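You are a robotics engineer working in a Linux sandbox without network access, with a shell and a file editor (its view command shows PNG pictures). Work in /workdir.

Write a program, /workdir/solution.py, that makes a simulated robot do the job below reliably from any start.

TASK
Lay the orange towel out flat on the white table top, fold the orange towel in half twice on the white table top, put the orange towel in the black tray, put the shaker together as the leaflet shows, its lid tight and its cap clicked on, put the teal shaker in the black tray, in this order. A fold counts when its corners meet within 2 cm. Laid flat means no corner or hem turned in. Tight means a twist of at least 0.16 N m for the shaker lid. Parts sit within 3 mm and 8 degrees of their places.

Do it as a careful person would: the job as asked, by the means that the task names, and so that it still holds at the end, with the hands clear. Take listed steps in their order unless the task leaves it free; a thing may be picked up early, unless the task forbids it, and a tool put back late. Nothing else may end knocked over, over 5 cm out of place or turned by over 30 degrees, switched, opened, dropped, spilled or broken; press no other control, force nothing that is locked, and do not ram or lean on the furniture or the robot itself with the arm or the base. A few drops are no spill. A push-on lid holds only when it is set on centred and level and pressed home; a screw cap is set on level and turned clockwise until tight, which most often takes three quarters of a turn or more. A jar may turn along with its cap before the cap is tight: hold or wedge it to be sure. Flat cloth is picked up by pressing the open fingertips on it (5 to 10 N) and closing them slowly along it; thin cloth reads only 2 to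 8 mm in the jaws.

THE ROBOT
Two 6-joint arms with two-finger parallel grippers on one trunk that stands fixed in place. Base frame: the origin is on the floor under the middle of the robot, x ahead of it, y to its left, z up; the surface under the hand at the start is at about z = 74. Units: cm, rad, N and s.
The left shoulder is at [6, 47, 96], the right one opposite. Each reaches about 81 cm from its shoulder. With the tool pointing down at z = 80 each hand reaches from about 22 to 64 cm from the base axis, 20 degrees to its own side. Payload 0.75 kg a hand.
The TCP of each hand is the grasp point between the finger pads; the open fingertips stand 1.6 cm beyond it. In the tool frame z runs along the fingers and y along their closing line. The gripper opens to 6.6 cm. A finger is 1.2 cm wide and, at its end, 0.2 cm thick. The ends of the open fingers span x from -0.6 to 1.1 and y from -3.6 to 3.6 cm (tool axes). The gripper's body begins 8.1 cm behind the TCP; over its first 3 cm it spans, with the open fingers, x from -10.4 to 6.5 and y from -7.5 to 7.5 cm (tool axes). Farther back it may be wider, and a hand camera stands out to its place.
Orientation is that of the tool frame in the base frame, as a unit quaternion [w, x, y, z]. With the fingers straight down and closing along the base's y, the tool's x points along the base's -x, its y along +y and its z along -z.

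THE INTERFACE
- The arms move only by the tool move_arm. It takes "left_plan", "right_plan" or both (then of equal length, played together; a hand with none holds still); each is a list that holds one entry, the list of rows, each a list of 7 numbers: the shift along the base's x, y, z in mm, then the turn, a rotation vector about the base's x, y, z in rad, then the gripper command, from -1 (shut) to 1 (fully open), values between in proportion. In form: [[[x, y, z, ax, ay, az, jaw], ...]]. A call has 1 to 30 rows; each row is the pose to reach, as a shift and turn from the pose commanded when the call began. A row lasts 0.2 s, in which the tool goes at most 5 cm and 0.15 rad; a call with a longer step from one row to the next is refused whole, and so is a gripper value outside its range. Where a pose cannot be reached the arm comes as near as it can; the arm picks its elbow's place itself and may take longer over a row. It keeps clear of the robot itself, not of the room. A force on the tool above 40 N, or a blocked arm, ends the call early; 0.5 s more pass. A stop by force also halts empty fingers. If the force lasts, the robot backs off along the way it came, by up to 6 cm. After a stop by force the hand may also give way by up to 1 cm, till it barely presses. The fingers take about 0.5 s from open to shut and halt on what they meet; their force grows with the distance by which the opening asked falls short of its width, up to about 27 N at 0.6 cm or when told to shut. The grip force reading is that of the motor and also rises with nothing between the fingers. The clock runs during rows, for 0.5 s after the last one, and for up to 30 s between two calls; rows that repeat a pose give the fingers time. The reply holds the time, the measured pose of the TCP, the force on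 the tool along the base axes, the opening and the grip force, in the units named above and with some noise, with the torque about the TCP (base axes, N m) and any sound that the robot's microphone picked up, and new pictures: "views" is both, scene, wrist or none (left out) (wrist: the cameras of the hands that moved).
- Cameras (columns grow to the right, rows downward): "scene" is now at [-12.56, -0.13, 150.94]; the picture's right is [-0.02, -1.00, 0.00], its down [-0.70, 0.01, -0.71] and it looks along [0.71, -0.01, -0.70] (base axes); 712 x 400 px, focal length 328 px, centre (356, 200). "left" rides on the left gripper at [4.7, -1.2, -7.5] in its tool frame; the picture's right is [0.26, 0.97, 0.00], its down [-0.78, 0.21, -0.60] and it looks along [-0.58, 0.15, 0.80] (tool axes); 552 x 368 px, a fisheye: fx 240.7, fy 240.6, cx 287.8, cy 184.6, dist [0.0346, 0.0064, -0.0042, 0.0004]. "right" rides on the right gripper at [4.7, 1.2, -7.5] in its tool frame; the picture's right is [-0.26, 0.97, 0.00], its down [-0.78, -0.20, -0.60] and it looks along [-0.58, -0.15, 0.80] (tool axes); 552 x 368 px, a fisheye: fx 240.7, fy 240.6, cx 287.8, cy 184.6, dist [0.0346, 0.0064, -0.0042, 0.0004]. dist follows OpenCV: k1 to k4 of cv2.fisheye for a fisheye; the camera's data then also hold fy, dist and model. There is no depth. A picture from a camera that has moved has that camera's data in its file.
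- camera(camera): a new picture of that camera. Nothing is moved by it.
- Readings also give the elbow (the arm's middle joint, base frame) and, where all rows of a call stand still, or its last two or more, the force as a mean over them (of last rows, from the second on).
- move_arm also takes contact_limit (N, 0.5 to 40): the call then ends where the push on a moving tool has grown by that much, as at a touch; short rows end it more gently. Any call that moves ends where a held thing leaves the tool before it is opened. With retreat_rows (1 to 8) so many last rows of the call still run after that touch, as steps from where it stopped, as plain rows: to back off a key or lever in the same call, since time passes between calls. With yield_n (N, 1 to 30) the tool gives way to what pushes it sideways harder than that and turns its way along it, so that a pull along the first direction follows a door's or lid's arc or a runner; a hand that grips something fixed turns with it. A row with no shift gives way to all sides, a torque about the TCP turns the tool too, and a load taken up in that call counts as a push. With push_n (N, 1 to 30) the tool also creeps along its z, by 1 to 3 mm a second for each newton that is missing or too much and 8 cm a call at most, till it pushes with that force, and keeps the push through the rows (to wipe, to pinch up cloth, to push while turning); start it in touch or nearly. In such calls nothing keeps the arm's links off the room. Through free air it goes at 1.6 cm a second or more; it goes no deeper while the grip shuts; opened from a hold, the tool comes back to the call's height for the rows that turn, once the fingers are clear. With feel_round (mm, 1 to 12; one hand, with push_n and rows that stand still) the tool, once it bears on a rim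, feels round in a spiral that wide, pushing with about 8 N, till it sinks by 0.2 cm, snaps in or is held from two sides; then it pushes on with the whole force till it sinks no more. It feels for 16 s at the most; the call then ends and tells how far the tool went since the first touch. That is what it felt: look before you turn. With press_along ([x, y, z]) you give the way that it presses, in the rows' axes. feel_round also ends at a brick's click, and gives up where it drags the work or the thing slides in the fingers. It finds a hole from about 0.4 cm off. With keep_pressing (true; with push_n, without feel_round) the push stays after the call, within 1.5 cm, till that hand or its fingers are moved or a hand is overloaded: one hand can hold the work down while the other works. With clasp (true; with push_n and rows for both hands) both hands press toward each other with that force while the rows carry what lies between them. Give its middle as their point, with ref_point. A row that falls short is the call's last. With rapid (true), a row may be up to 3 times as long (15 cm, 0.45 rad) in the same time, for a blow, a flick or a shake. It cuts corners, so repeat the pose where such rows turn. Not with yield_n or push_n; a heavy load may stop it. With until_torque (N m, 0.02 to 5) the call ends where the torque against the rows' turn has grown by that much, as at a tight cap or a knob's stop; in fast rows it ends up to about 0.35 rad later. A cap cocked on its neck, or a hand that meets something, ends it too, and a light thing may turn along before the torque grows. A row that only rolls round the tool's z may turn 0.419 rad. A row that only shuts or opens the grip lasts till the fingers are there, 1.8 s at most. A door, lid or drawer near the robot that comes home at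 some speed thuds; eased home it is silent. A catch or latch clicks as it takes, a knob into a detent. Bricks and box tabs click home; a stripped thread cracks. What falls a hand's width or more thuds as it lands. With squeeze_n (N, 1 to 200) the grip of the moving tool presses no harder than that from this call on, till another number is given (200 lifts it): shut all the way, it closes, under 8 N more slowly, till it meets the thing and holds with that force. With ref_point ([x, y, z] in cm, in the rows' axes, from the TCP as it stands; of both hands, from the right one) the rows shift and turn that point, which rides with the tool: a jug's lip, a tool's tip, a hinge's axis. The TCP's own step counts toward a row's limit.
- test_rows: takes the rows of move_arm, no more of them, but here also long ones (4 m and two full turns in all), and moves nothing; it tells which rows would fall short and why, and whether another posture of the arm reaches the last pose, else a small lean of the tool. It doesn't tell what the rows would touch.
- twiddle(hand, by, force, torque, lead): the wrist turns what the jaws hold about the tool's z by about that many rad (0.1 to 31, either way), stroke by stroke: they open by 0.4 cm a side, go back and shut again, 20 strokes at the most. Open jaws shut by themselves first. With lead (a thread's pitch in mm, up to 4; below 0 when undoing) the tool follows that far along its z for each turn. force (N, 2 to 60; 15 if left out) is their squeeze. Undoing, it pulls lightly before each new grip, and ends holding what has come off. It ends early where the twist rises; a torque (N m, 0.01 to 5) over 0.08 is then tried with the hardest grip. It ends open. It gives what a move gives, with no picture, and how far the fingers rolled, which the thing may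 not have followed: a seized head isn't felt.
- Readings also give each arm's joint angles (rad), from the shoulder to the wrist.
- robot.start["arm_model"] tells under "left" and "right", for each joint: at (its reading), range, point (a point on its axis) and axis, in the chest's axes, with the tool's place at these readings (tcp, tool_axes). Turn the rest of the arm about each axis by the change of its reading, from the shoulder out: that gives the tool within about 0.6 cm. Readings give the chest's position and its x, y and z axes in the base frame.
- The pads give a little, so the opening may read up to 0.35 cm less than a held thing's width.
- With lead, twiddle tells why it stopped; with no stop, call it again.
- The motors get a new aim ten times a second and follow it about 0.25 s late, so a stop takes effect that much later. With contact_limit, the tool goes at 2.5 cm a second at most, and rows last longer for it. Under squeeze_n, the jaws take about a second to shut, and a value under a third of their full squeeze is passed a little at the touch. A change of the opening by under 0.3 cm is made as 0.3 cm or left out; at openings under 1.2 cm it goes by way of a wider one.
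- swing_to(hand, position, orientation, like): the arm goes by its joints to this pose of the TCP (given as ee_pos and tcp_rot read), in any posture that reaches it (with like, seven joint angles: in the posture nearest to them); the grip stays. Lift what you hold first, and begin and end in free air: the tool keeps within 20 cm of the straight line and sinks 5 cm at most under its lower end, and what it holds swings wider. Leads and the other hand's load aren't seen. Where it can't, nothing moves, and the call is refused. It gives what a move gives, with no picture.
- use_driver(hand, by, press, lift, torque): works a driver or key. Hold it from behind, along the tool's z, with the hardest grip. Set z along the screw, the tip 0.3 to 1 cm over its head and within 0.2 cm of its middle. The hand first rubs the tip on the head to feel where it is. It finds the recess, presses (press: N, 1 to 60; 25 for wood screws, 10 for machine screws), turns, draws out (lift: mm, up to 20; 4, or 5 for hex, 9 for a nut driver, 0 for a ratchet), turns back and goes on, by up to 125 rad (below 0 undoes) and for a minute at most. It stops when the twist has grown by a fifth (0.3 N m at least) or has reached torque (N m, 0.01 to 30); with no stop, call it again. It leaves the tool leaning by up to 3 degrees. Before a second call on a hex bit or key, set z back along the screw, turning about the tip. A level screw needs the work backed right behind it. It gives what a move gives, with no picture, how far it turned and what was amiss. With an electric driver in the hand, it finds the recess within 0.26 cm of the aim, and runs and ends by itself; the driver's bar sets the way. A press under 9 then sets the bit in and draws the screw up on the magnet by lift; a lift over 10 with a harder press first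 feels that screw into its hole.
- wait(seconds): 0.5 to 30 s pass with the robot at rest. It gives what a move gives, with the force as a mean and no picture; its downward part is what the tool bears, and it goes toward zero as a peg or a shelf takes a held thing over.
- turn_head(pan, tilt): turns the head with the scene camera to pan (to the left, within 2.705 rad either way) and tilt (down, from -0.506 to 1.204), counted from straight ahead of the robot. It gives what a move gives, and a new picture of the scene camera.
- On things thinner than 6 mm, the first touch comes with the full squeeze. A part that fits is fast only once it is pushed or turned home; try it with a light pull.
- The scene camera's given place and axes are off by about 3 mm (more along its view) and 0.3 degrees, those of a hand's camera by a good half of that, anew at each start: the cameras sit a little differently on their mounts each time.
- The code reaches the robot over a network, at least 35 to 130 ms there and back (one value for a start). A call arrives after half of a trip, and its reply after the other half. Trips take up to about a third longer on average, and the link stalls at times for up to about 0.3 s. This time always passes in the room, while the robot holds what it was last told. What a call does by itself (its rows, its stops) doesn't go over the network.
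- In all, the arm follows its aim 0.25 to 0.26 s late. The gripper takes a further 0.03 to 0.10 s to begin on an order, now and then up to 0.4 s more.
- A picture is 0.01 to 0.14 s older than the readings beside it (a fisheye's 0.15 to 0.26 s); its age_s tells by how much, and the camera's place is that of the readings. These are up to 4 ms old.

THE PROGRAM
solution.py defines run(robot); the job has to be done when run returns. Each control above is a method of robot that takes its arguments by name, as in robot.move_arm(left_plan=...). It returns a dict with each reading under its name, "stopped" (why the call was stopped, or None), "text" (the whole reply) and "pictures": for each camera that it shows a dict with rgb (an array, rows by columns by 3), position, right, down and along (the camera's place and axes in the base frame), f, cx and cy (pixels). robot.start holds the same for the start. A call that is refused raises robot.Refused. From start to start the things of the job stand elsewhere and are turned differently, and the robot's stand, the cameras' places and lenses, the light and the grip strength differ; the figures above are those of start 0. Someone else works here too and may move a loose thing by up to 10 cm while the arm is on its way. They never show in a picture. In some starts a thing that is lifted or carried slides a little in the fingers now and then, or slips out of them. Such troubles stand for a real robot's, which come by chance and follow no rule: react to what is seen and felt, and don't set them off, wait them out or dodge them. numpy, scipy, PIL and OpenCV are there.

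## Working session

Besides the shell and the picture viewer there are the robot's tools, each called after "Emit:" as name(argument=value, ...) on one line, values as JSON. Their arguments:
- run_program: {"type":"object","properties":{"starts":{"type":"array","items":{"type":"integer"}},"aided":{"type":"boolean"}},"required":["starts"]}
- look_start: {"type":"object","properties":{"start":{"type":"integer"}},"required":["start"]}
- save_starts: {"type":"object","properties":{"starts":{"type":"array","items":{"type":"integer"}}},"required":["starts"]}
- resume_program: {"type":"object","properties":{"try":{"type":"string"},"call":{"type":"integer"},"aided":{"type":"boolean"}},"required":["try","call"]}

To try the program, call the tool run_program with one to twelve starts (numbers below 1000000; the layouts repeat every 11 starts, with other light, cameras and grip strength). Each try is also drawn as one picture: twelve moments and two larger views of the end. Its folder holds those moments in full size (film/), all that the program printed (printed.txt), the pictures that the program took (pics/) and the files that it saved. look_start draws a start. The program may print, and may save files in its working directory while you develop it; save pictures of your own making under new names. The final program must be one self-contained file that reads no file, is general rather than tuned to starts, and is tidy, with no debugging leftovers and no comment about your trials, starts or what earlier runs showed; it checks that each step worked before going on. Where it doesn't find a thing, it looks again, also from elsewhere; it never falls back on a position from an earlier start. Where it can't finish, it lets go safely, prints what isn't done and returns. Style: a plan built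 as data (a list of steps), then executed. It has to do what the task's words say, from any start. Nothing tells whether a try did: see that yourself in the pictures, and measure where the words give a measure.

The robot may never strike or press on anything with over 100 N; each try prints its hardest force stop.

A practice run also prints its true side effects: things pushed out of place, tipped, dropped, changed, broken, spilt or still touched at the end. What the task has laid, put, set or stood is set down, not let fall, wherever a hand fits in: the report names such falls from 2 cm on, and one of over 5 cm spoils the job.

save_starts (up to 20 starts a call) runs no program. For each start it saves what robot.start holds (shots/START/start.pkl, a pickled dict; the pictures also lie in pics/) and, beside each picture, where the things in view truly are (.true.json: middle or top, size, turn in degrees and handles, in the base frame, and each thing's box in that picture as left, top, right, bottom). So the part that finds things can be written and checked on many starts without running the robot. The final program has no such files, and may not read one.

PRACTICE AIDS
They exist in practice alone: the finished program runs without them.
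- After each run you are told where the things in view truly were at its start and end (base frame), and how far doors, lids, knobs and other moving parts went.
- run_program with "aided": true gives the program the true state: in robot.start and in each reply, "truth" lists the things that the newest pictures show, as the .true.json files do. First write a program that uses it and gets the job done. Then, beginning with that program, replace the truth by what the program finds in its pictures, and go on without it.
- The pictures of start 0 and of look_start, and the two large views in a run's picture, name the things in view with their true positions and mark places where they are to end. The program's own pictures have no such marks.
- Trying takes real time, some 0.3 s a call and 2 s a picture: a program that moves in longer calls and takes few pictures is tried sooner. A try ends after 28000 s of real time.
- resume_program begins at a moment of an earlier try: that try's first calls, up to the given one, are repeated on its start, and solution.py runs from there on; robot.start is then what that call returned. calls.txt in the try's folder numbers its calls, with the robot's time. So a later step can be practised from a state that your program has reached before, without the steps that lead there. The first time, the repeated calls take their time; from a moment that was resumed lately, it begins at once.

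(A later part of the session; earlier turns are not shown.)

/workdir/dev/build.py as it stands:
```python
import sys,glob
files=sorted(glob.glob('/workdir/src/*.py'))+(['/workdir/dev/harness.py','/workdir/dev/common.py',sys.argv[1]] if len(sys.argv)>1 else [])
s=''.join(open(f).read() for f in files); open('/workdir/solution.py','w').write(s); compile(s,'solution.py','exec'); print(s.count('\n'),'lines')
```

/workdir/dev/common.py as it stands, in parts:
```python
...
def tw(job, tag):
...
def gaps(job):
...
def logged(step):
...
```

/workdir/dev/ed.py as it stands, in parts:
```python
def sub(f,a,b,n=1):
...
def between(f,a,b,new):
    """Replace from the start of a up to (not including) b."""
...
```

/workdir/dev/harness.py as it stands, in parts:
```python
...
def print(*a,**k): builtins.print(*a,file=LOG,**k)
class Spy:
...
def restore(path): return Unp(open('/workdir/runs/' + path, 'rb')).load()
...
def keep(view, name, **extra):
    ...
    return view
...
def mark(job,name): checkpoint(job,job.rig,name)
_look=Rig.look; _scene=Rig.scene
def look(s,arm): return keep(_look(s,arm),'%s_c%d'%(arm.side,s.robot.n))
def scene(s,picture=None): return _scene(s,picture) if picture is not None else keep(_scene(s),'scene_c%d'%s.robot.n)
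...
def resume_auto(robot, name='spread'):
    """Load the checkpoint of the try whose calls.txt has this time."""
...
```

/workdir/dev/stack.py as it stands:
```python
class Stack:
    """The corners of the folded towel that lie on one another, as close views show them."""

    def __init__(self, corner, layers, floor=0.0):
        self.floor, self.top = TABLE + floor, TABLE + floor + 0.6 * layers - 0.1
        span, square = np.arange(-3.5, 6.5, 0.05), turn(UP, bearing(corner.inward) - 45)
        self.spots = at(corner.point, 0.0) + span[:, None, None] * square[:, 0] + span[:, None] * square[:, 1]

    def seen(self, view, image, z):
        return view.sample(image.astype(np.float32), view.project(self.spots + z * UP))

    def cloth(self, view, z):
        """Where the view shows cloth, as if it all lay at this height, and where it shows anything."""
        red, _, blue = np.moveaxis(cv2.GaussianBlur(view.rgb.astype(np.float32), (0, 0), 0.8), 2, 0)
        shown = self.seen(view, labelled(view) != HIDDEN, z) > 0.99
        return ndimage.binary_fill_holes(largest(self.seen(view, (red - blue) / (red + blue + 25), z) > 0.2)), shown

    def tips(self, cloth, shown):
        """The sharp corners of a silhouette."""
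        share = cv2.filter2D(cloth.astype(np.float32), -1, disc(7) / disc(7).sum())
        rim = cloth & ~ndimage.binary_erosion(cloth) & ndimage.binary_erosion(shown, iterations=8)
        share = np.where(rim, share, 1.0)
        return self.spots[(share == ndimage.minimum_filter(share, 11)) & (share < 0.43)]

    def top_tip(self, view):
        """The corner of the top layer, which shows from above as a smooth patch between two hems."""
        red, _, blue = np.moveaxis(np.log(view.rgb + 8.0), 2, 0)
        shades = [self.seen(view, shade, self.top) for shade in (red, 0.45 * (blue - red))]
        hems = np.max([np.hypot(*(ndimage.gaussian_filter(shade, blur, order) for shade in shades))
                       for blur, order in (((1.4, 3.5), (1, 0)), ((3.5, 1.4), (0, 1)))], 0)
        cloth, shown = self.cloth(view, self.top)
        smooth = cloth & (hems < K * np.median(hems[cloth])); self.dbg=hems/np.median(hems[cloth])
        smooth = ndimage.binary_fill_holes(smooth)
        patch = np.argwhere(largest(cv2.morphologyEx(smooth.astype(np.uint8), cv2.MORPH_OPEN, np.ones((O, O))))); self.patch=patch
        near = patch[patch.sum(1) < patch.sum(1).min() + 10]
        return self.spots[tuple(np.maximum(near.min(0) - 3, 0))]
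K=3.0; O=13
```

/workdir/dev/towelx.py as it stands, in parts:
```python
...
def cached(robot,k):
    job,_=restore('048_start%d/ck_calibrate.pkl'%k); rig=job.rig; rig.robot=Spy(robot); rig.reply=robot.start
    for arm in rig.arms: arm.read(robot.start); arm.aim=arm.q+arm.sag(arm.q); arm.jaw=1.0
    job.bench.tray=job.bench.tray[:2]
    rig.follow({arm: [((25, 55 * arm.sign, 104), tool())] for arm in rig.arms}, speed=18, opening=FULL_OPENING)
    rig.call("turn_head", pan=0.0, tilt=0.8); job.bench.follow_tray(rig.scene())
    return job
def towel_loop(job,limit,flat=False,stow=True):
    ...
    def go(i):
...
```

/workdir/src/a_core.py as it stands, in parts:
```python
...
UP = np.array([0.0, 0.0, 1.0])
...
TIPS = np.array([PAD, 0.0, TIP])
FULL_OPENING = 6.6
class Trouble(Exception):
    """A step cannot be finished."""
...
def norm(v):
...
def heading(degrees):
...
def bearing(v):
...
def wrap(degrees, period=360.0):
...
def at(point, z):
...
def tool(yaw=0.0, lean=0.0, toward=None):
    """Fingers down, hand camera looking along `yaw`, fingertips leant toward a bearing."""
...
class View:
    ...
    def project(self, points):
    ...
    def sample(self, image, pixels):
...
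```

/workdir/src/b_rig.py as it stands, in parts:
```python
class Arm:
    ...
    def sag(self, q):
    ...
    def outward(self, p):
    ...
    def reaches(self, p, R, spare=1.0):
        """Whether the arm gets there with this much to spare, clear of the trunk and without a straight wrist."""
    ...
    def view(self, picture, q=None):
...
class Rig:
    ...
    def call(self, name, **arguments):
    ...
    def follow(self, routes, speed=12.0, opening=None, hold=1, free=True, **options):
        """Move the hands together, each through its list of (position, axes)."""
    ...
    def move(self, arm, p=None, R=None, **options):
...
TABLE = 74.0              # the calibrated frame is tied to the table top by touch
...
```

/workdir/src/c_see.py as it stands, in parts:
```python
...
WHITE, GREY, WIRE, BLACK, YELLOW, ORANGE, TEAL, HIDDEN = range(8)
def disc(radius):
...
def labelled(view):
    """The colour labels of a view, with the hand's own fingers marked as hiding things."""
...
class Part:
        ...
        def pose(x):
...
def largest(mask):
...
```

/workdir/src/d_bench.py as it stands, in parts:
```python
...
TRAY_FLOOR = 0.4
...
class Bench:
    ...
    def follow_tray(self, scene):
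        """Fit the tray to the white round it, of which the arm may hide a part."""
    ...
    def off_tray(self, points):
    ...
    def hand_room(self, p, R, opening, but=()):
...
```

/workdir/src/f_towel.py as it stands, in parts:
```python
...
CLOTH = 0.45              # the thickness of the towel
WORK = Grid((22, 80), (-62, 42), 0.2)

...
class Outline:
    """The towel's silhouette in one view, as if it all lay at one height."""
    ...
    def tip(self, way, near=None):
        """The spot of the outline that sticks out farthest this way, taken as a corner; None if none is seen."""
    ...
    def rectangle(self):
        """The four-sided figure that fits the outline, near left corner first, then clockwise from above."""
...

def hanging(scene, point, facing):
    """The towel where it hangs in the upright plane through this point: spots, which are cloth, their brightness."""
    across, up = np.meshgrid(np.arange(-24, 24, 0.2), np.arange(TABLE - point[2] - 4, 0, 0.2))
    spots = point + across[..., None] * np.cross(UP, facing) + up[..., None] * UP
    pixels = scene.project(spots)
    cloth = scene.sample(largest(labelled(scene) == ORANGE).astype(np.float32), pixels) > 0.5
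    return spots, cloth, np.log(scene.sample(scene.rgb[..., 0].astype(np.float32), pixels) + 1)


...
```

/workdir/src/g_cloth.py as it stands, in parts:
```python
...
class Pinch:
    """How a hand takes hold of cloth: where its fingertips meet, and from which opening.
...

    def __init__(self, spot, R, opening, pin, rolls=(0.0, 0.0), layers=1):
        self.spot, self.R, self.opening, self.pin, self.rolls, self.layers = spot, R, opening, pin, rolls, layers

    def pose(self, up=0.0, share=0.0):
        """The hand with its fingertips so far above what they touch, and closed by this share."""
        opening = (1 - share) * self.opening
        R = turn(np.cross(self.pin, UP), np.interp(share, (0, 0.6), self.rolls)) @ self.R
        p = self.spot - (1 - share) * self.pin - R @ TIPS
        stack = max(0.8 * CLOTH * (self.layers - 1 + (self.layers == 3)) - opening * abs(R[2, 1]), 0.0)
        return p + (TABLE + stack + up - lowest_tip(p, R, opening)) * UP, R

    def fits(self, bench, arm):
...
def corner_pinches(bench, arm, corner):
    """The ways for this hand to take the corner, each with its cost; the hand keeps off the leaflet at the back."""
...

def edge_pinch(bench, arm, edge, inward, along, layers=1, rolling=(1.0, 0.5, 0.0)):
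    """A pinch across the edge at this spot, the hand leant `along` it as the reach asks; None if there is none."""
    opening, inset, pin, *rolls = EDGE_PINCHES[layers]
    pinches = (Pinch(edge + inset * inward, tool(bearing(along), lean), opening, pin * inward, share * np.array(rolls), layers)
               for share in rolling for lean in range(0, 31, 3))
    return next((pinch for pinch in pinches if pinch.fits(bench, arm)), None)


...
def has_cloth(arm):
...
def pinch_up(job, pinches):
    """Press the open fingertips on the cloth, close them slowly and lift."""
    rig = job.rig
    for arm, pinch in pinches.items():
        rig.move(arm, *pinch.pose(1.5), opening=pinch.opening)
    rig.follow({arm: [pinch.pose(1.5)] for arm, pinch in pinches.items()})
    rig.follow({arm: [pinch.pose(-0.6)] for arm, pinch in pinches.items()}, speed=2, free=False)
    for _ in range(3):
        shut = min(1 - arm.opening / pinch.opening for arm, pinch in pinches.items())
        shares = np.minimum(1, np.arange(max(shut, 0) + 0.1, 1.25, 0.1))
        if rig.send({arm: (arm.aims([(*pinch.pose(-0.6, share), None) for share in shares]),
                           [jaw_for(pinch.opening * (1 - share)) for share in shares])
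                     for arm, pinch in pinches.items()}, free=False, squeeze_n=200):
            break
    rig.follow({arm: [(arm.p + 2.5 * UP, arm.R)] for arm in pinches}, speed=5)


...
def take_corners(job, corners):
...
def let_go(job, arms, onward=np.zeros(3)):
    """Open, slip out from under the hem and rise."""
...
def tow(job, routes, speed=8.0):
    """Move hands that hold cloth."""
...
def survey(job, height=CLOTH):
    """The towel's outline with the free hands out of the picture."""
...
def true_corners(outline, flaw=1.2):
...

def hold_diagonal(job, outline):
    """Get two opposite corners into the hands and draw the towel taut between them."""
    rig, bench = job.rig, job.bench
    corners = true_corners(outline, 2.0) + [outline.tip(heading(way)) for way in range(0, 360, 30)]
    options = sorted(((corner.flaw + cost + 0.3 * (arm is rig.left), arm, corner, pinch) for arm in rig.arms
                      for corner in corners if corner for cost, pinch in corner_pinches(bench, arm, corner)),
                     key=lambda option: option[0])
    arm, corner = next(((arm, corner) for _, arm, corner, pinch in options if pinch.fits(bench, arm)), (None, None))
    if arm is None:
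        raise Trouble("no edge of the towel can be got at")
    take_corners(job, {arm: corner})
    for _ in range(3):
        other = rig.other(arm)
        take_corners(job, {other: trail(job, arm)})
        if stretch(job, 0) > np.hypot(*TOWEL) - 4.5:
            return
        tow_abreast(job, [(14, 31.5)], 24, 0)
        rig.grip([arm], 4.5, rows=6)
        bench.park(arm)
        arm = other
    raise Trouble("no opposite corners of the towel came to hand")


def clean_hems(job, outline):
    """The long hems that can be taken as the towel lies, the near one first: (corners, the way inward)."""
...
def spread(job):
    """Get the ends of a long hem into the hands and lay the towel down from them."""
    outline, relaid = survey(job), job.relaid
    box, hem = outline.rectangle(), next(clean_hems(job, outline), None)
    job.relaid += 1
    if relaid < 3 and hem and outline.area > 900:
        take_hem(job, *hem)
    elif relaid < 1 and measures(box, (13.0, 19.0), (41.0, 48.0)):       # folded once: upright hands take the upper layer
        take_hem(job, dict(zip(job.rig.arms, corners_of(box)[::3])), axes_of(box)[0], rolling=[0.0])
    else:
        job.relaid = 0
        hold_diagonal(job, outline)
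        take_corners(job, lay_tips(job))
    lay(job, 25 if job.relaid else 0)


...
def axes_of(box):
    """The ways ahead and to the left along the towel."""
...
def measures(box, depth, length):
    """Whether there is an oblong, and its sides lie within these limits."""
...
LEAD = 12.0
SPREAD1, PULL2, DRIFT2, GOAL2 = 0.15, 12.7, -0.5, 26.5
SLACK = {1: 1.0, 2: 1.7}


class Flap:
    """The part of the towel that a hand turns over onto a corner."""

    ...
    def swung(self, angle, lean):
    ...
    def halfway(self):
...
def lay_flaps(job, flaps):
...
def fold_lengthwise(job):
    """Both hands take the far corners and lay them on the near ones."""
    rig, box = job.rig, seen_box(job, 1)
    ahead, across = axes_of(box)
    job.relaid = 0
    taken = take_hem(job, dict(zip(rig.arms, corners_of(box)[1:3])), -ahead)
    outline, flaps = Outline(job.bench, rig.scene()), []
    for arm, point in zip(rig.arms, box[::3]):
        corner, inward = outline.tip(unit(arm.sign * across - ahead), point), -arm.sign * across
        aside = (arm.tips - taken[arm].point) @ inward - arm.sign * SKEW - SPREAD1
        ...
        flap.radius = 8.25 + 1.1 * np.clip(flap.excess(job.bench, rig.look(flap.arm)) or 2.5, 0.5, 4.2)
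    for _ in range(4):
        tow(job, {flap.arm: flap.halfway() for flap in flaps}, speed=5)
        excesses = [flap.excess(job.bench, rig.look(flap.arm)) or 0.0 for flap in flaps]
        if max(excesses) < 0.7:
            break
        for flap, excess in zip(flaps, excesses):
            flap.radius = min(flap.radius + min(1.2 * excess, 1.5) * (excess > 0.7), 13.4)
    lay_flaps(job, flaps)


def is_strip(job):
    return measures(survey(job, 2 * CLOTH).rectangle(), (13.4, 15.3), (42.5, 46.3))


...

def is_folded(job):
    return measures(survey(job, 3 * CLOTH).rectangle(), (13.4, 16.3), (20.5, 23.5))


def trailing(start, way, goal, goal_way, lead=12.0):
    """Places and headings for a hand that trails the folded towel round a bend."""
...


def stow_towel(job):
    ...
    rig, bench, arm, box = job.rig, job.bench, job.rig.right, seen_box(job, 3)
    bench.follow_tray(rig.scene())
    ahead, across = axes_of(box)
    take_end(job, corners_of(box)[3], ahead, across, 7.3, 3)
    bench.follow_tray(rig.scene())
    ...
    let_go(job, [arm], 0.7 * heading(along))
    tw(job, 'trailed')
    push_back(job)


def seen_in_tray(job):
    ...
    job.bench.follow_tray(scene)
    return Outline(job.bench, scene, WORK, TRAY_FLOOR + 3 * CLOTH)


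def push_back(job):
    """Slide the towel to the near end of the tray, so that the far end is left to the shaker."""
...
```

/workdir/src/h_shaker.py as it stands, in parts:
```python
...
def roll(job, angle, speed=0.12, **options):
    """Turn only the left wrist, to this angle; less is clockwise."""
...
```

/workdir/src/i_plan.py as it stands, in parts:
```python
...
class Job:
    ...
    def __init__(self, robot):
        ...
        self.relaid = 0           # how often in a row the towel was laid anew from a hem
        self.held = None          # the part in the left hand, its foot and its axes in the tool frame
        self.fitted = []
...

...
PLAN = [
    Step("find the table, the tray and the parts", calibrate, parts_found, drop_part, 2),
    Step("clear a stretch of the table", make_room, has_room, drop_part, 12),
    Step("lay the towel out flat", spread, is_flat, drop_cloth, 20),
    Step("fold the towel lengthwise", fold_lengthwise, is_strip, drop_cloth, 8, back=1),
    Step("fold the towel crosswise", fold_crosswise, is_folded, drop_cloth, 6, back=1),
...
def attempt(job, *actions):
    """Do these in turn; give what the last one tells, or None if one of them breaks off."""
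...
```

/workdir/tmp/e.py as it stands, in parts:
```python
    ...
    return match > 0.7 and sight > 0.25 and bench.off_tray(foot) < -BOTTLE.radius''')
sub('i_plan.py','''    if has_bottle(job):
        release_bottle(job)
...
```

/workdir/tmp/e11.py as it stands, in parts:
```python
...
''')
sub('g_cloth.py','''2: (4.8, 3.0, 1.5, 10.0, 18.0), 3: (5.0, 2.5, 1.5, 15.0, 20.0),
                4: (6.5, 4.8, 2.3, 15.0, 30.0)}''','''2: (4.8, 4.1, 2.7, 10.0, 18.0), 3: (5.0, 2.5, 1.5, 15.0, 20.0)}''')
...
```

```bash
cd /workdir; mkdir -p bak/ctx12a; cp src/*.py bak/ctx12a/; cat dev/ed.py; cat > tmp/e1.py <<'EOF'
import sys; sys.path.insert(0,'dev')
from ed import *
sub('f_towel.py','''def hanging(scene, point, facing):''','''class Stack:
    """The place where corners of the folded towel lie on one another."""

    def __init__(self, point, ahead, inward, layers, floor=0.0):
        self.point, self.layers = point, layers
        self.ahead, self.inward = ahead, inward         # the ways into the towel across its long and its short hems
        self.floor, self.top = TABLE + floor, TABLE + floor + LAYER * layers
        span = np.arange(-3.5, 6.5, 0.05)
        self.spots = at(point, 0.0) + span[:, None, None] * ahead + span[:, None] * inward
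        self.upper, self.others = None, None            # the top layer's corner, and those of the silhouette

    def seen(self, view, image, z):
        return view.sample(image.astype(np.float32), view.project(self.spots + z * UP))

    def cloth(self, view, z):
        """Where the view shows cloth, as if it all lay at this height, and where it shows anything."""
        red, _, blue = np.moveaxis(cv2.GaussianBlur(view.rgb.astype(np.float32), (0, 0), 0.8), 2, 0)
        shown = self.seen(view, labelled(view) != HIDDEN, z) > 0.99
        return ndimage.binary_fill_holes(largest(self.seen(view, (red - blue) / (red + blue + 25), z) > 0.2)), shown

    def tips(self, cloth, shown):
        """The sharp corners of a silhouette."""
        share = cv2.filter2D(cloth.astype(np.float32), -1, disc(7) / disc(7).sum())
        rim = cloth & ~ndimage.binary_erosion(cloth) & ndimage.binary_erosion(shown, iterations=8)
        share = np.where(rim, share, 1.0)
        return self.spots[(share == ndimage.minimum_filter(share, 11)) & (share < 0.43)]

    def top_tip(self, view):
        """The corner of the top layer, which shows from above as a smooth patch between two hems."""
        red, _, blue = np.moveaxis(np.log(view.rgb + 8.0), 2, 0)
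        shades = [self.seen(view, shade, self.top - 0.1) for shade in (red, 0.45 * (blue - red))]
        hems = np.max([np.hypot(*(ndimage.gaussian_filter(shade, blur, order) for shade in shades))
                       for blur, order in (((1.4, 3.5), (1, 0)), ((3.5, 1.4), (0, 1)))], 0)
        cloth, _ = self.cloth(view, self.top - 0.1)
        smooth = ndimage.binary_fill_holes(cloth & (hems < 3.0 * np.median(hems[cloth]))) if cloth.any() else cloth
        patch = np.argwhere(largest(cv2.morphologyEx(smooth.astype(np.uint8), cv2.MORPH_OPEN, np.ones((13, 13)))))
        if len(patch) < 1000:
            raise Trouble("the towel's top layer is not to be made out")
        near = patch[patch.sum(1) < patch.sum(1).min() + 10]
        return self.spots[tuple(np.maximum(near.min(0) - 3, 0))]

    def read(self, above):
        self.upper = self.top_tip(above)
        self.others = self.tips(*self.cloth(above, (self.top + self.floor) / 2 + 0.15))

    def gap(self):
        """How far the corners lie apart."""
        corners = np.vstack([self.upper, self.others])
        return np.linalg.norm(corners[:, None] - corners, axis=-1).max()


def hanging(scene, point, facing):''')
sub('f_towel.py','''WORK = Grid''','''LAYER = 0.6               # what a layer of it adds to a pile
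WORK = Grid''')
sub('g_cloth.py','''    def __init__(self, spot, R, opening, pin, rolls=(0.0, 0.0), layers=1):
        self.spot, self.R, self.opening, self.pin, self.rolls, self.layers = spot, R, opening, pin, rolls, layers
''','''    def __init__(self, spot, R, opening, pin, rolls=(0.0, 0.0), layers=1, base=TABLE):
        self.spot, self.R, self.opening, self.pin, self.rolls = spot, R, opening, pin, rolls
        self.layers, self.base = layers, base           # how many layers it takes, and the height that they lie on
''')
sub('g_cloth.py','''p + (TABLE + stack + up''','''p + (self.base + stack + up''')
sub('g_cloth.py','''layers=1, rolling=(1.0, 0.5, 0.0)):''','''layers=1, rolling=(1.0, 0.5, 0.0), base=TABLE):''')
sub('g_cloth.py','''    pinches = (Pinch(edge + inset * inward, tool(bearing(along), lean), opening, pin * inward, share * np.array(rolls), layers)
               for share in rolling for lean in range(0, 31, 3))''','''    pinches = (Pinch(edge + inset * inward, tool(bearing(along), lean), opening, pin * inward, share * np.array(rolls),
                     layers, base) for share in rolling for lean in range(0, 31, 3))''')
between('g_cloth.py','def hold_diagonal(job, outline):','''    for _ in range(3):
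        other = rig.other(arm)''','''def take_any_corner(job, outline):
    """Pinch the corner that is easiest to get at; give the hand that holds it."""
    rig, bench = job.rig, job.bench
    corners = true_corners(outline, 2.0) + [outline.tip(heading(way)) for way in range(0, 360, 30)]
    options = sorted(((corner.flaw + cost + 0.3 * (arm is rig.left), arm, corner, pinch) for arm in rig.arms
                      for corner in corners if corner for cost, pinch in corner_pinches(bench, arm, corner)),
                     key=lambda option: option[0])
    arm, corner = next(((arm, corner) for _, arm, corner, pinch in options if pinch.fits(bench, arm)), (None, None))
    if arm is None:
        raise Trouble("no edge of the towel can be got at")
    take_corners(job, {arm: corner})
    return arm


def take_top(job, stack):
    """Pinch only the top layer of the folded towel, beside its corner; give the hand that holds it."""
    for arm in job.rig.arms[::-1]:
        pinch = edge_pinch(job.bench, arm, stack.upper + TOP_SIDE * stack.ahead, stack.inward, stack.ahead,
                           rolling=[TOP_ROLL], base=stack.top - TOP_PRESS)
        if pinch:
            job.bench.go(arm, *pinch.pose(5.0), opening=pinch.opening)
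            pinch_up(job, {arm: pinch})
            if not has_cloth(arm):
                raise Trouble("the towel's top layer was missed")
            job.twists[arm] = wrap(bearing(stack.ahead) - bearing(stack.ahead + stack.inward))
            return arm
    raise Trouble("the towel's top layer cannot be got at")


def hold_diagonal(job, arm):
    """From one held corner, get two opposite ones into the hands and draw the towel taut between them."""
    rig, bench = job.rig, job.bench
''')
sub('g_cloth.py','''        hold_diagonal(job, outline)
''','''        hold_diagonal(job, take_top(job, stack) if stack else take_any_corner(job, outline))
''')
sub('g_cloth.py','''    outline, relaid = survey(job), job.relaid
    box, hem = outline.rectangle(), next(clean_hems(job, outline), None)
    job.relaid += 1
''','''    outline, relaid, stack = survey(job), job.relaid, job.stack
    box, hem = outline.rectangle(), next(clean_hems(job, outline), None)
    job.relaid, job.stack = relaid + 1, None
''')
sub('g_cloth.py','''    for _ in range(4):
        tow(job, {flap.arm: flap.halfway() for flap in flaps}, speed=5)
        excesses = [flap.excess(job.bench, rig.look(flap.arm)) or 0.0 for flap in flaps]
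        if max(excesses) < 0.7:
            break
        for flap, excess in zip(flaps, excesses):
            flap.radius = min(flap.radius + min(1.2 * excess, 1.5) * (excess > 0.7), 13.4)
    lay_flaps(job, flaps)


def is_strip(job):
    return measures(survey(job, 2 * CLOTH).rectangle(), (13.4, 15.3), (42.5, 46.3))
''','''    for left_to_try in range(4, -1, -1):
        tow(job, {flap.arm: flap.halfway() for flap in flaps}, speed=5)
        excesses = [flap.excess(job.bench, rig.look(flap.arm)) or 0.0 for flap in flaps]
        misses = [0.0 if -1.0 < excess < 0.7 else excess for excess in excesses]
        if not any(misses) or not left_to_try:
            break
        for flap, miss in zip(flaps, misses):
            flap.radius = np.clip(flap.radius + np.clip(1.1 * miss, -2.2, 1.5), 6.5, 13.4)
        if min(misses) < 0:       # too much is up, so some is laid back
            tow(job, {flap.arm: [flap.swung(angle, 0) for angle in (90, 130, 90)] for flap in flaps}, speed=6)
    lay_flaps(job, flaps)


def peering(bench, arm, stack, way, backs, lean, height):
    """A pose in which the hand's camera looks this way at the stack, from so far back; None if there is none."""
    R = tool(bearing(way), lean)
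    places = (at(stack.point, height) - back * way - R @ arm.camera_p for back in backs)
    return next(((p, R) for p in places if arm.reaches(p, R, 0.3) and bench.hand_room(p, R, FULL_OPENING) > 1.0), None)


def inspect(job, stack, arms):
    """Look at the stack from close by with the first of these hands that gets there; give how far its corners lie apart."""
    rig, bench = job.rig, job.bench
    for arm in arms:
        above = peering(bench, arm, stack, stack.ahead, (0.5, 1.5), -6, stack.top + 12.0)
        if above:
            bench.go(arm, above[0] + 2 * UP, above[1], opening=FULL_OPENING)
            rig.move(arm, *above, hold=2)
            stack.read(rig.look(arm))
            aside(job, arm, stack, above)
            return stack.gap()
    raise Trouble("the towel's corners cannot be looked at")


def is_strip(job):
    box = survey(job, 2 * CLOTH).rectangle()
    if not measures(box, (13.2, 15.3), (42.5, 46.3)):
        return False
    ahead, across = axes_of(box)
    return all(inspect(job, Stack(point, ahead, -arm.sign * across, 2), [arm]) < MEET1
               for arm, point in zip(job.rig.arms, box[::3]))
''')
sub('g_cloth.py','''SLACK = {1: 1.0, 2: 1.7}
''','''SLACK = {1: 1.0, 2: 1.7}
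TOP_SIDE, TOP_ROLL, TOP_PRESS = 1.5, 0.0, 0.9
TUG_LIFT, TUG_MORE = 0.0, 0.8
MEET1, MEET2 = 2.0, 1.8
''')
between('g_cloth.py','def is_folded(job):','def trailing(','''def gauge(job):
    """Find the twice folded towel on the table or in the tray; give how far its corners lie apart."""
    bench, job.stack = job.bench, None
    outline = seen_in_tray(job)
    stowed = outline.area > 100 and bench.off_tray(outline.points.mean(0)) < 0
    box = (outline if stowed else Outline(bench, job.rig.scene(), WORK, 3 * CLOTH)).rectangle()
    if box is None:
        raise Trouble("the towel is not to be seen")
    box = np.roll(box, 1 if stowed else 0, 0)       # the corner at which all four lie comes first
    ahead, across = axes_of(box)
    stack = Stack(box[0], ahead, -across, 4, TRAY_FLOOR * stowed)
    gap = inspect(job, stack, job.rig.arms[::-1])
    job.stack = stack
    return gap if measures(box, (13.2, 16.5), (20.3, 24.0)) else np.inf


def tug(job, stack, shift):
    """Draw the top layer's corner this far outward."""
    arm = take_top(job, stack)
    start = at(arm.tips, stack.top)
    end = start + shift - TUG_MORE * stack.inward
    tow(job, {arm: [(point - arm.R @ TIPS, arm.R) for point in (start + (2.2 + TUG_LIFT) * UP + 0.3 * (end - start), end + 1.5 * UP, end + 0.6 * UP)]}, speed=4)
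    let_go(job, [arm], -0.7 * stack.inward)


def is_folded(job):
    return gauge(job) < MEET2


''')
sub('i_plan.py','''        self.held = None ''','''        self.stack = None         # the corners of the twice folded towel, as last seen
        self.held = None ''')
EOF
python3 tmp/e1.py; grep -n "def keep" -A12 dev/harness.py; grep -n "_look\|_scene" dev/harness.py | head; grep -n "def largest" -A8 src/c_see.py; grep -n "def mark" -A8 dev/harness.py
```

```text
def sub(f,a,b,n=1):
    f='/workdir/src/'+f; s=open(f).read(); assert s.count(a)>=1,(f,a); open(f,'w').write(s.replace(a,b) if n==0 else s.replace(a,b,n))
def between(f,a,b,new):
    """Replace from the start of a up to (not including) b."""
    f='/workdir/src/'+f; s=open(f).read(); i=s.index(a); j=s.index(b,i+1) if b else len(s); open(f,'w').write(s[:i]+new+s[j:])
37:def keep(view, name, **extra):
38-    SHOT[0] += 1; os.makedirs('v', exist_ok=True); base = 'v/%03d_%s' % (SHOT[0], name)
39-    cv2.imwrite(base + '.png', view.rgb[:, :, ::-1])
40-    pickle.dump(dict(picture={k: v for k, v in view.picture.items()}, p=view.p, R=view.R, hand=view.hand, **extra), open(base + '.pkl', 'wb'))
41-    return view
42-T0 = time.time()
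43-NAMES={'teal shaker':BOTTLE,'whisk ball':BALL,'carry ring':RING,'yellow strainer':STRAINER,'shaker lid':LID,'spout cap':CAP}
44-def true_foot(t):
45-    c=at(t['centre'],t['foot_top_z'][0])
46-    return c-1.2*heading(t['yaw']) if t['name']=='carry ring' else c
47-def report(job):
48-    T=job.rig.robot.truth
49-    for n,part in NAMES.items():
56:_look=Rig.look; _scene=Rig.scene
57:def look(s,arm): return keep(_look(s,arm),'%s_c%d'%(arm.side,s.robot.n))
58:def scene(s,picture=None): return _scene(s,picture) if picture is not None else keep(_scene(s),'scene_c%d'%s.robot.n)
84:            if a.side+'_plan' in k or k.get('hand')==a.side: keep(_look(s,a),'film_%s_c%d'%(a.side,n))
85:        keep(_scene(s),'film_scene_c%d'%n)
217:def largest(mask):
218-    count, parts, stats, _ = cv2.connectedComponentsWithStats(mask.astype(np.uint8), connectivity=4)
219-    return parts == 1 + np.argmax(stats[1:, cv2.CC_STAT_AREA]) if count > 1 else mask > 1
220-
221-
222-BOTTLE = Part("bottle", TEAL, [(2.6, 0), (2.85, 0.4), (2.85, 6), (2.85, 12.6), (2.56, 12.7), (2.56, 15)],
223-              width=5.04, tips=13.1)
224-BALL = Part("ball", WIRE, [(0.8, 0), (1.6, 0.8), (1.9, 1.8), (1.6, 2.8), (0.8, 3.6)], width=3.7, tips=1.1)
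225-RING = Part("ring", YELLOW, [(2.95, 0), (2.95, 0.8)], width=5.9, tips=0.12, hole=2.68)
55:def mark(job,name): checkpoint(job,job.rig,name)
56-_look=Rig.look; _scene=Rig.scene
57-def look(s,arm): return keep(_look(s,arm),'%s_c%d'%(arm.side,s.robot.n))
58-def scene(s,picture=None): return _scene(s,picture) if picture is not None else keep(_scene(s),'scene_c%d'%s.robot.n)
59-Rig.look=look; Rig.scene=scene
60-def resume_auto(robot, name='spread'):
61-    """Load the checkpoint of the try whose calls.txt has this time."""
62-    import glob
63-    t='%.1f s'%robot.start['time']; found=[]
```

```bash
cd /workdir; cat > tmp/e2.py <<'EOF'
import sys; sys.path.insert(0,'dev')
from ed import *
between('g_cloth.py','def gauge(job):','def tug(','''def gauge(job):
    """Find the twice folded towel on the table or in the tray; give how far its corners lie apart."""
    job.stack = None
    outline = seen_with_tray(job)
    box = outline.rectangle()
    if box is None:
        raise Trouble("the towel is not to be seen")
    stowed = job.bench.off_tray(box.mean(0)) < 0
    box = np.roll(box, int(stowed), 0)              # the towel's own corners come first
    ahead, across = axes_of(box)
    stack = Stack(box[0], ahead, -across, 4, TRAY_FLOOR * stowed)
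    gap = inspect(job, stack, job.rig.arms[::-1])
    job.stack = stack
    return gap if measures(box, (13.2, 16.5), (20.3, 24.0)) else np.inf


''')
sub('g_cloth.py','seen_in_tray','seen_with_tray',0)
sub('g_cloth.py','TRAY_FLOOR + 3 * CLOTH)','3.5 * CLOTH)')
sub('g_cloth.py','''    tw(job, 'trailed')
    push_back(job)
''','')
sub('g_cloth.py','12.7, -0.5','12.2, -0.5')
sub('g_cloth.py','''    job.bench.follow_tray(rig.scene())
    ahead, across''','''    job.bench.follow_tray(rig.scene())
    ahead, across''') if 0 else None
sub('g_cloth.py','''    bench.follow_tray(rig.scene())
    ahead, across = axes_of(box)
''','''    ahead, across = axes_of(box)
    job.stack = None
''')
EOF
python3 tmp/e2.py; grep -n "seen_in_tray" src/*.py
cat > dev/tugx.py <<'EOF'
RNG=np.random.default_rng(int(time.time()*1000)%100000+os.getpid())
def rel(job,stack):
    """True corners bottom to top as (ahead, outward) from the stack's point."""
    t=job.rig.robot.truth['orange towel']; c=np.array(t['own_corners'])
    if stack.layers==2: c=c[np.argsort(np.linalg.norm((c-stack.point)[:,:2],axis=1))[:2]]; return c[np.argsort(c[:,2])]
    return c[job.order] if getattr(job,'order',None) is not None else c[np.argsort(c[:,2])]
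def own(stack,P): return ((np.atleast_2d(P)-stack.point)@np.array([stack.ahead,-stack.inward]).T).round(1).tolist()
def aside(job,arm,stack,above):
    rig=job.rig; _scene(rig); t=rig.robot.truth['orange towel']; c=rel(job,stack)
    tag='st%d'%stack.layers; info=dict(truth=t,corners=c,stack=(stack.point,stack.ahead,stack.inward,stack.layers,stack.floor-TABLE))
    keep(_look(rig,arm),tag+'_a',**info)
    print('STACK',stack.layers,'floor %.1f'%(stack.floor-TABLE),arm.side[0],'c%d'%rig.robot.n,'gap %.2f true %.2f'%(stack.gap(),max(norm((a-b)[:2]) for a in c for b in c)),'upper',own(stack,stack.upper),'others',own(stack,stack.others) if len(stack.others) else [],'TRUE',own(stack,c),'z',(c[:,2]-stack.floor).round(1).tolist())
    if not getattr(job,'full',True): return
    low=TABLE+(11.0 if stack.floor==TABLE else 13.5)
    for name,way in (('b',stack.ahead),('c',stack.inward)):
        pose=peering(job.bench,arm,stack,way,(10,9,8,7,6),0,low)
        if pose is None: continue
        rig.follow({arm:[(at(pose[0],above[0][2]+1.0),pose[1]),pose]},hold=2)
        keep(_look(rig,arm),tag+'_'+name,**info)
        rig.move(arm,at(pose[0],above[0][2]+1.0))
def cached(robot,k):
    job,_=restore('048_start%d/ck_calibrate.pkl'%k); rig=job.rig; rig.robot=Spy(robot); rig.reply=robot.start
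    for arm in rig.arms: arm.read(robot.start); arm.aim=arm.q+arm.sag(arm.q); arm.jaw=1.0
    job.bench.tray=job.bench.tray[:2]; job.stack=None
    rig.follow({arm: [((25, 55 * arm.sign, 104), tool())] for arm in rig.arms}, speed=18, opening=FULL_OPENING)
    rig.call("turn_head", pan=0.0, tilt=0.8); job.bench.follow_tray(rig.scene())
    return job
def corners_now(job): _scene(job.rig); return np.array(job.rig.robot.truth['orange towel']['own_corners'])
def note_order(job):
    c=corners_now(job); left=np.argsort(-c[:,1]); l,r=left[:2],left[2:]
    job.order=None; job.flat_order=[l[np.argmin(c[l,0])],l[np.argmax(c[l,0])],r[np.argmax(c[r,0])],r[np.argmin(c[r,0])]]
def tugs(job,n,least):
    global TUG_MORE,TUG_LIFT,TOP_PRESS
    for k in range(n+1):
        job.full=k==0 or k%2==0
        gap=attempt(job,gauge); s=job.stack
        if s is None or k==n or gaps(job)[5]>6: return
        O=np.vstack([s.upper,s.others]); short=((s.upper-O)@s.inward).max(); side=np.clip((O.mean(0)-s.upper)@s.ahead*1.5,-1.5,1.5)
        if short<0.6 and k>=least: return
        TUG_MORE=float(RNG.choice(MORES)); TUG_LIFT=float(RNG.choice(LIFTS)); TOP_PRESS=float(RNG.choice(PRESSES))
        out=max(short-0.4,0)
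        print('TUG out %.1f side %.1f more %.1f lift %.1f press %.1f'%(out,side,TUG_MORE,TUG_LIFT,TOP_PRESS))
        if attempt(job,lambda j: tug(j,s,side*s.ahead-out*s.inward) or True) is None: attempt(job,drop_cloth)
MORES,LIFTS,PRESSES=(0.8,),(0.0,),(0.9,)
def towel_loop(job,limit,flat=False,respread=True):
    rig=job.rig; L=[logged(s) for s in PLAN]
    def go(i,check=True):
        ok=attempt(job,L[i].do,L[i].check if check else lambda j: print('DONE',L[i].name,'c%d t%.0f'%(rig.robot.n,rig.reply['time'])) or True)
        if not ok: attempt(job,L[i].tidy)
        return ok
    while rig.reply.get('time',0)<limit:
        if not flat and not go(2): continue
        flat=False; note_order(job); job.full=True
        if go(3) is None or gaps(job)[1]>3.0: continue
        for _ in range(3):
            r=go(4,False); corners_now(job)
            if r is not None or gaps(job)[1]>3.5 or gaps(job)[2]<38: break
        if r is None: continue
        job.order=job.flat_order; mark(job,'fold2'); tugs(job,3,1)
        if gaps(job)[5]>6.0 or rig.reply['time']>limit: continue
        for _ in range(2):
            r=go(5,False); corners_now(job)
            if r is not None or gaps(job)[5]>6.0: break
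        if r is not None: tugs(job,2,0)
        if not respread: return
EOF
cat > dev/x18m.py <<'EOF'
def main(robot):
    job=resume_auto(robot); job.bench.tray=job.bench.tray[:2]; job.stack=None
    towel_loop(job,robot.start['time']+400,True,False)
    attempt(job,lambda j: hold_diagonal(j,take_top(j,j.stack))); tw(job,'end')
EOF
cat dev/tugx.py dev/x18m.py > dev/x18.py; python3 dev/build.py dev/x18.py; python3 -c "import solution"
```

```text
2810 lines
```

Emit:
resume_program(try="048_start25", call=276, aided=true)

```text
start 25: the program ran to its end; ended at 966 s after 242 calls; force stops 0; side effects: guest towel is still touched; picture: runs/054_start25/film.png
truly, at the start (base frame, cm): orange towel middle [62.2, 12.5, 76.7], its own corners [[65.8, 21.8, 74.3], [59.8, 7.1, 74.3], [56.1, -2.1, 74.3], [67.3, 22.3, 74.4]], 22% lying open; white table top top [59.5, -9.0, 74.0], turned -90.0 degrees; black tray top [50.7, -39.1, 74.4], turned -77.0 degrees; teal shaker middle [51.6, 17.8, 81.5], turned -91.0 degrees; whisk ball middle [35.8, 14.2, 75.8], turned -89.0 degrees; yellow strainer middle [30.7, 30.5, 75.1], turned -76.0 degrees; carry ring middle [43.5, 31.6, 74.4], turned 0.0 degrees; shaker lid middle [60.8, 25.7, 76.3], turned 56.0 degrees; spout cap middle [48.4, 24.9, 74.8], turned 82.0 degrees; orange seal cup middle [41.5, 57.3, 74.6], turned -90.0 degrees; coil spring middle [46.5, 57.2, 74.7], turned -90.0 degrees; orange seal cup middle [41.5, 51.8, 74.6], turned -90.0 degrees; screw bonnet middle [52.5, 57.8, 74.8], turned 90.0 degrees; coil spring middle [46.5, 51.7, 74.7], turned -90.0 degrees; tap body middle [51.8, 90.8, 77.2], turned -90.0 degrees; screw bonnet middle [52.5, 50.8, 74.8], turned 90.0 degrees
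truly, at the end (base frame, cm): orange towel middle [46.2, 2.3, 101.2], its own corners [[44.9, 28.6, 102.1], [46.0, -9.9, 86.1], [46.5, -27.0, 105.8], [46.8, 13.3, 89.1]], 18% lying open; white table top top [59.5, -9.0, 74.0], turned -90.0 degrees; black tray top [50.7, -39.1, 74.4], turned -77.0 degrees; teal shaker middle [60.6, 33.3, 81.5], turned -163.0 degrees; whisk ball middle [34.3, 35.7, 75.8], turned -33.0 degrees; yellow strainer middle [30.7, 30.5, 75.1], turned -76.0 degrees; carry ring middle [43.5, 31.6, 74.4], turned 0.0 degrees; shaker lid middle [53.3, 34.8, 76.3], turned 64.0 degrees; spout cap middle [27.7, 35.8, 74.8], turned 68.0 degrees; black tray middle [50.7, -39.1, 75.4], turned -77.0 degrees; blue tap lever middle [42.7, 44.7, 74.8], turned -90.0 degrees; white tap lever middle [51.7, 44.7, 74.8], turned -90.0 degrees; screw bonnet middle [52.5, 50.8, 74.8], turned 90.0 degrees; orange seal cup middle [41.5, 51.8, 74.6], turned -90.0 degrees; orange seal cup middle [41.5, 57.3, 74.6], turned -90.0 degrees; screw bonnet middle [52.5, 57.8, 74.8], turned 90.0 degrees
```

```bash
cd /workdir; cat > dev/tl.sh <<'EOF'
grep -E "^(STACK|TUG|DONE|CHECK|PINCH|trouble|Traceback|  File|[A-Za-z]*Error|stretch|\[.*STOPPED)|   box|     K [lr]" runs/$1/log.txt | sed -e 's/ tips .*//' -e 's/, / /g' | cut -c1-${2:-230}
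EOF
sh dev/tl.sh 054_start25
```

```text
PINCH [('l' 1 [57.8 21.5] 4.0 9 3.6 0.25) ('r' 1 [57.4 -19.8] 8.0 24 3.6 0.2)]
     K l [30.73 23.13] radius 9.50 excess 3.50
     K r [ 31.49 -21.13] radius 9.50 excess 3.79
     K l [30.4  23.07] radius 12.10 excess 0.98
     K r [ 31.57 -21.12] radius 12.42 excess 0.14
     K l [30.28 23.2 ] radius 13.17 excess 0.35
     K r [ 31.68 -21.19] radius 12.42 excess -1.82
     K l [30.08 23.21] radius 13.17 excess -0.10
     K r [ 31.74 -20.92] radius 10.41 excess 0.22
   box ([[28.4 24.2] [42.5 24.7] [46.0 -19.9] [31.6 -21.0]] array([14.17 44.74 14.4  45.4 ]))
STACK 2 floor 0.0 l c317 gap 0.11 true 0.60 upper [[0.3 -0.2]] others [[0.3 -0.3]] TRUE [[-0.3 -1.0] [-0.2 -0.4]] z [0.3 0.8]
STACK 2 floor 0.0 r c328 gap 1.87 true 1.75 upper [[0.4 -1.3]] others [[0.2 -1.6] [0.5 0.2]] TRUE [[-0.3 0.4] [-0.5 -1.3]] z [0.3 1.2]
CHECK fold_lengthwise True c335 t608 gaps [0.6  1.75]
PINCH [('r' 2 [37.9 -16.6] 18.0 0 4.8 0.42)]
     K r [29.82  1.51] radius 17.40 excess 5.67
     K r [29.84  1.51] radius 17.87 excess 0.59
     K r [29.91  1.52] radius 17.87 excess 0.57
DONE fold the towel crosswise c360 t658
STACK 4 floor 0.0 r c369 gap 1.45 true 1.30 upper [[0.5 -1.7]] others [[0.6 -0.2]] TRUE [[0.1 -1.2] [0.2 -0.5] [-0.0 -0.3] [-0.0 -1.7]] z [0.3 0.8 1.3 2.3]
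   box ([[29.7 2.6] [43.8 2.4] [46.1 -19.0] [31.0 -20.3]] array([14.09 21.51 15.14 22.89]))
TUG out 1.0 side 0.0 more 0.8 lift 0.0 press 0.9
PINCH [('r' 1 [32.0 -1.0] 0.0 0 3.6 0.28)]
STACK 4 floor 0.0 r c395 gap 0.16 true 1.00 upper [[0.1 -0.3]] others [[0.1 -0.2] [0.2 -0.1]] TRUE [[-0.0 -1.1] [0.0 -0.3] [-0.3 -0.1] [-0.6 -0.2]] z [0.3 0.8 1.3 2.6]
   box ([[29.8 3.0] [43.7 3.3] [45.8 -18.5] [30.4 -18.9]] array([13.92 21.91 15.4  21.87]))
PINCH [('r' 3 [38.1 -16.1] 20.0 0 5.0 1.02)]
DONE put the towel in the tray c414 t763
STACK 4 floor 0.4 r c423 gap 1.27 true 1.20 upper [[1.1 -1.5]] others [[1.1 -1.6] [1.4 -0.3]] TRUE [[1.7 -0.1] [1.7 0.3] [1.2 0.6] [0.7 -0.5]] z [0.3 0.8 1.3 2.3]
   box ([[43.0 -47.2] [42.3 -30.1] [65.5 -29.3] [67.1 -45.1]] array([17.07 23.27 15.96 24.19]))
TUG out 0.8 side 0.1 more 0.8 lift 0.0 press 0.9
PINCH [('r' 1 [46.4 -44.3] 0.0 0 3.6 0.28)]
STACK 4 floor 0.4 r c449 gap 0.60 true 1.14 upper [[1.2 -0.9]] others [[1.4 -0.3]] TRUE [[1.8 -0.1] [1.8 0.3] [1.1 0.6] [0.7 0.2]] z [0.3 0.8 1.2 3.1]
   box ([[43.1 -47.1] [42.1 -30.1] [65.5 -29.4] [66.6 -45.4]] array([16.99 23.43 16.04 23.47]))
PINCH [('r' 1 [45.9 -44.2] 0.0 0 3.6 0.4)]
PINCH [('l' 1 [39.4 -3.9] 0.0 7 np.float64(5.5) 0.6)]
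stretch -> 43.082766431440895
PINCH [('r' 1 [40.8 -13.7] 0.0 0 np.float64(5.5) 1.05)]
stretch -> 52.25860556412759
```

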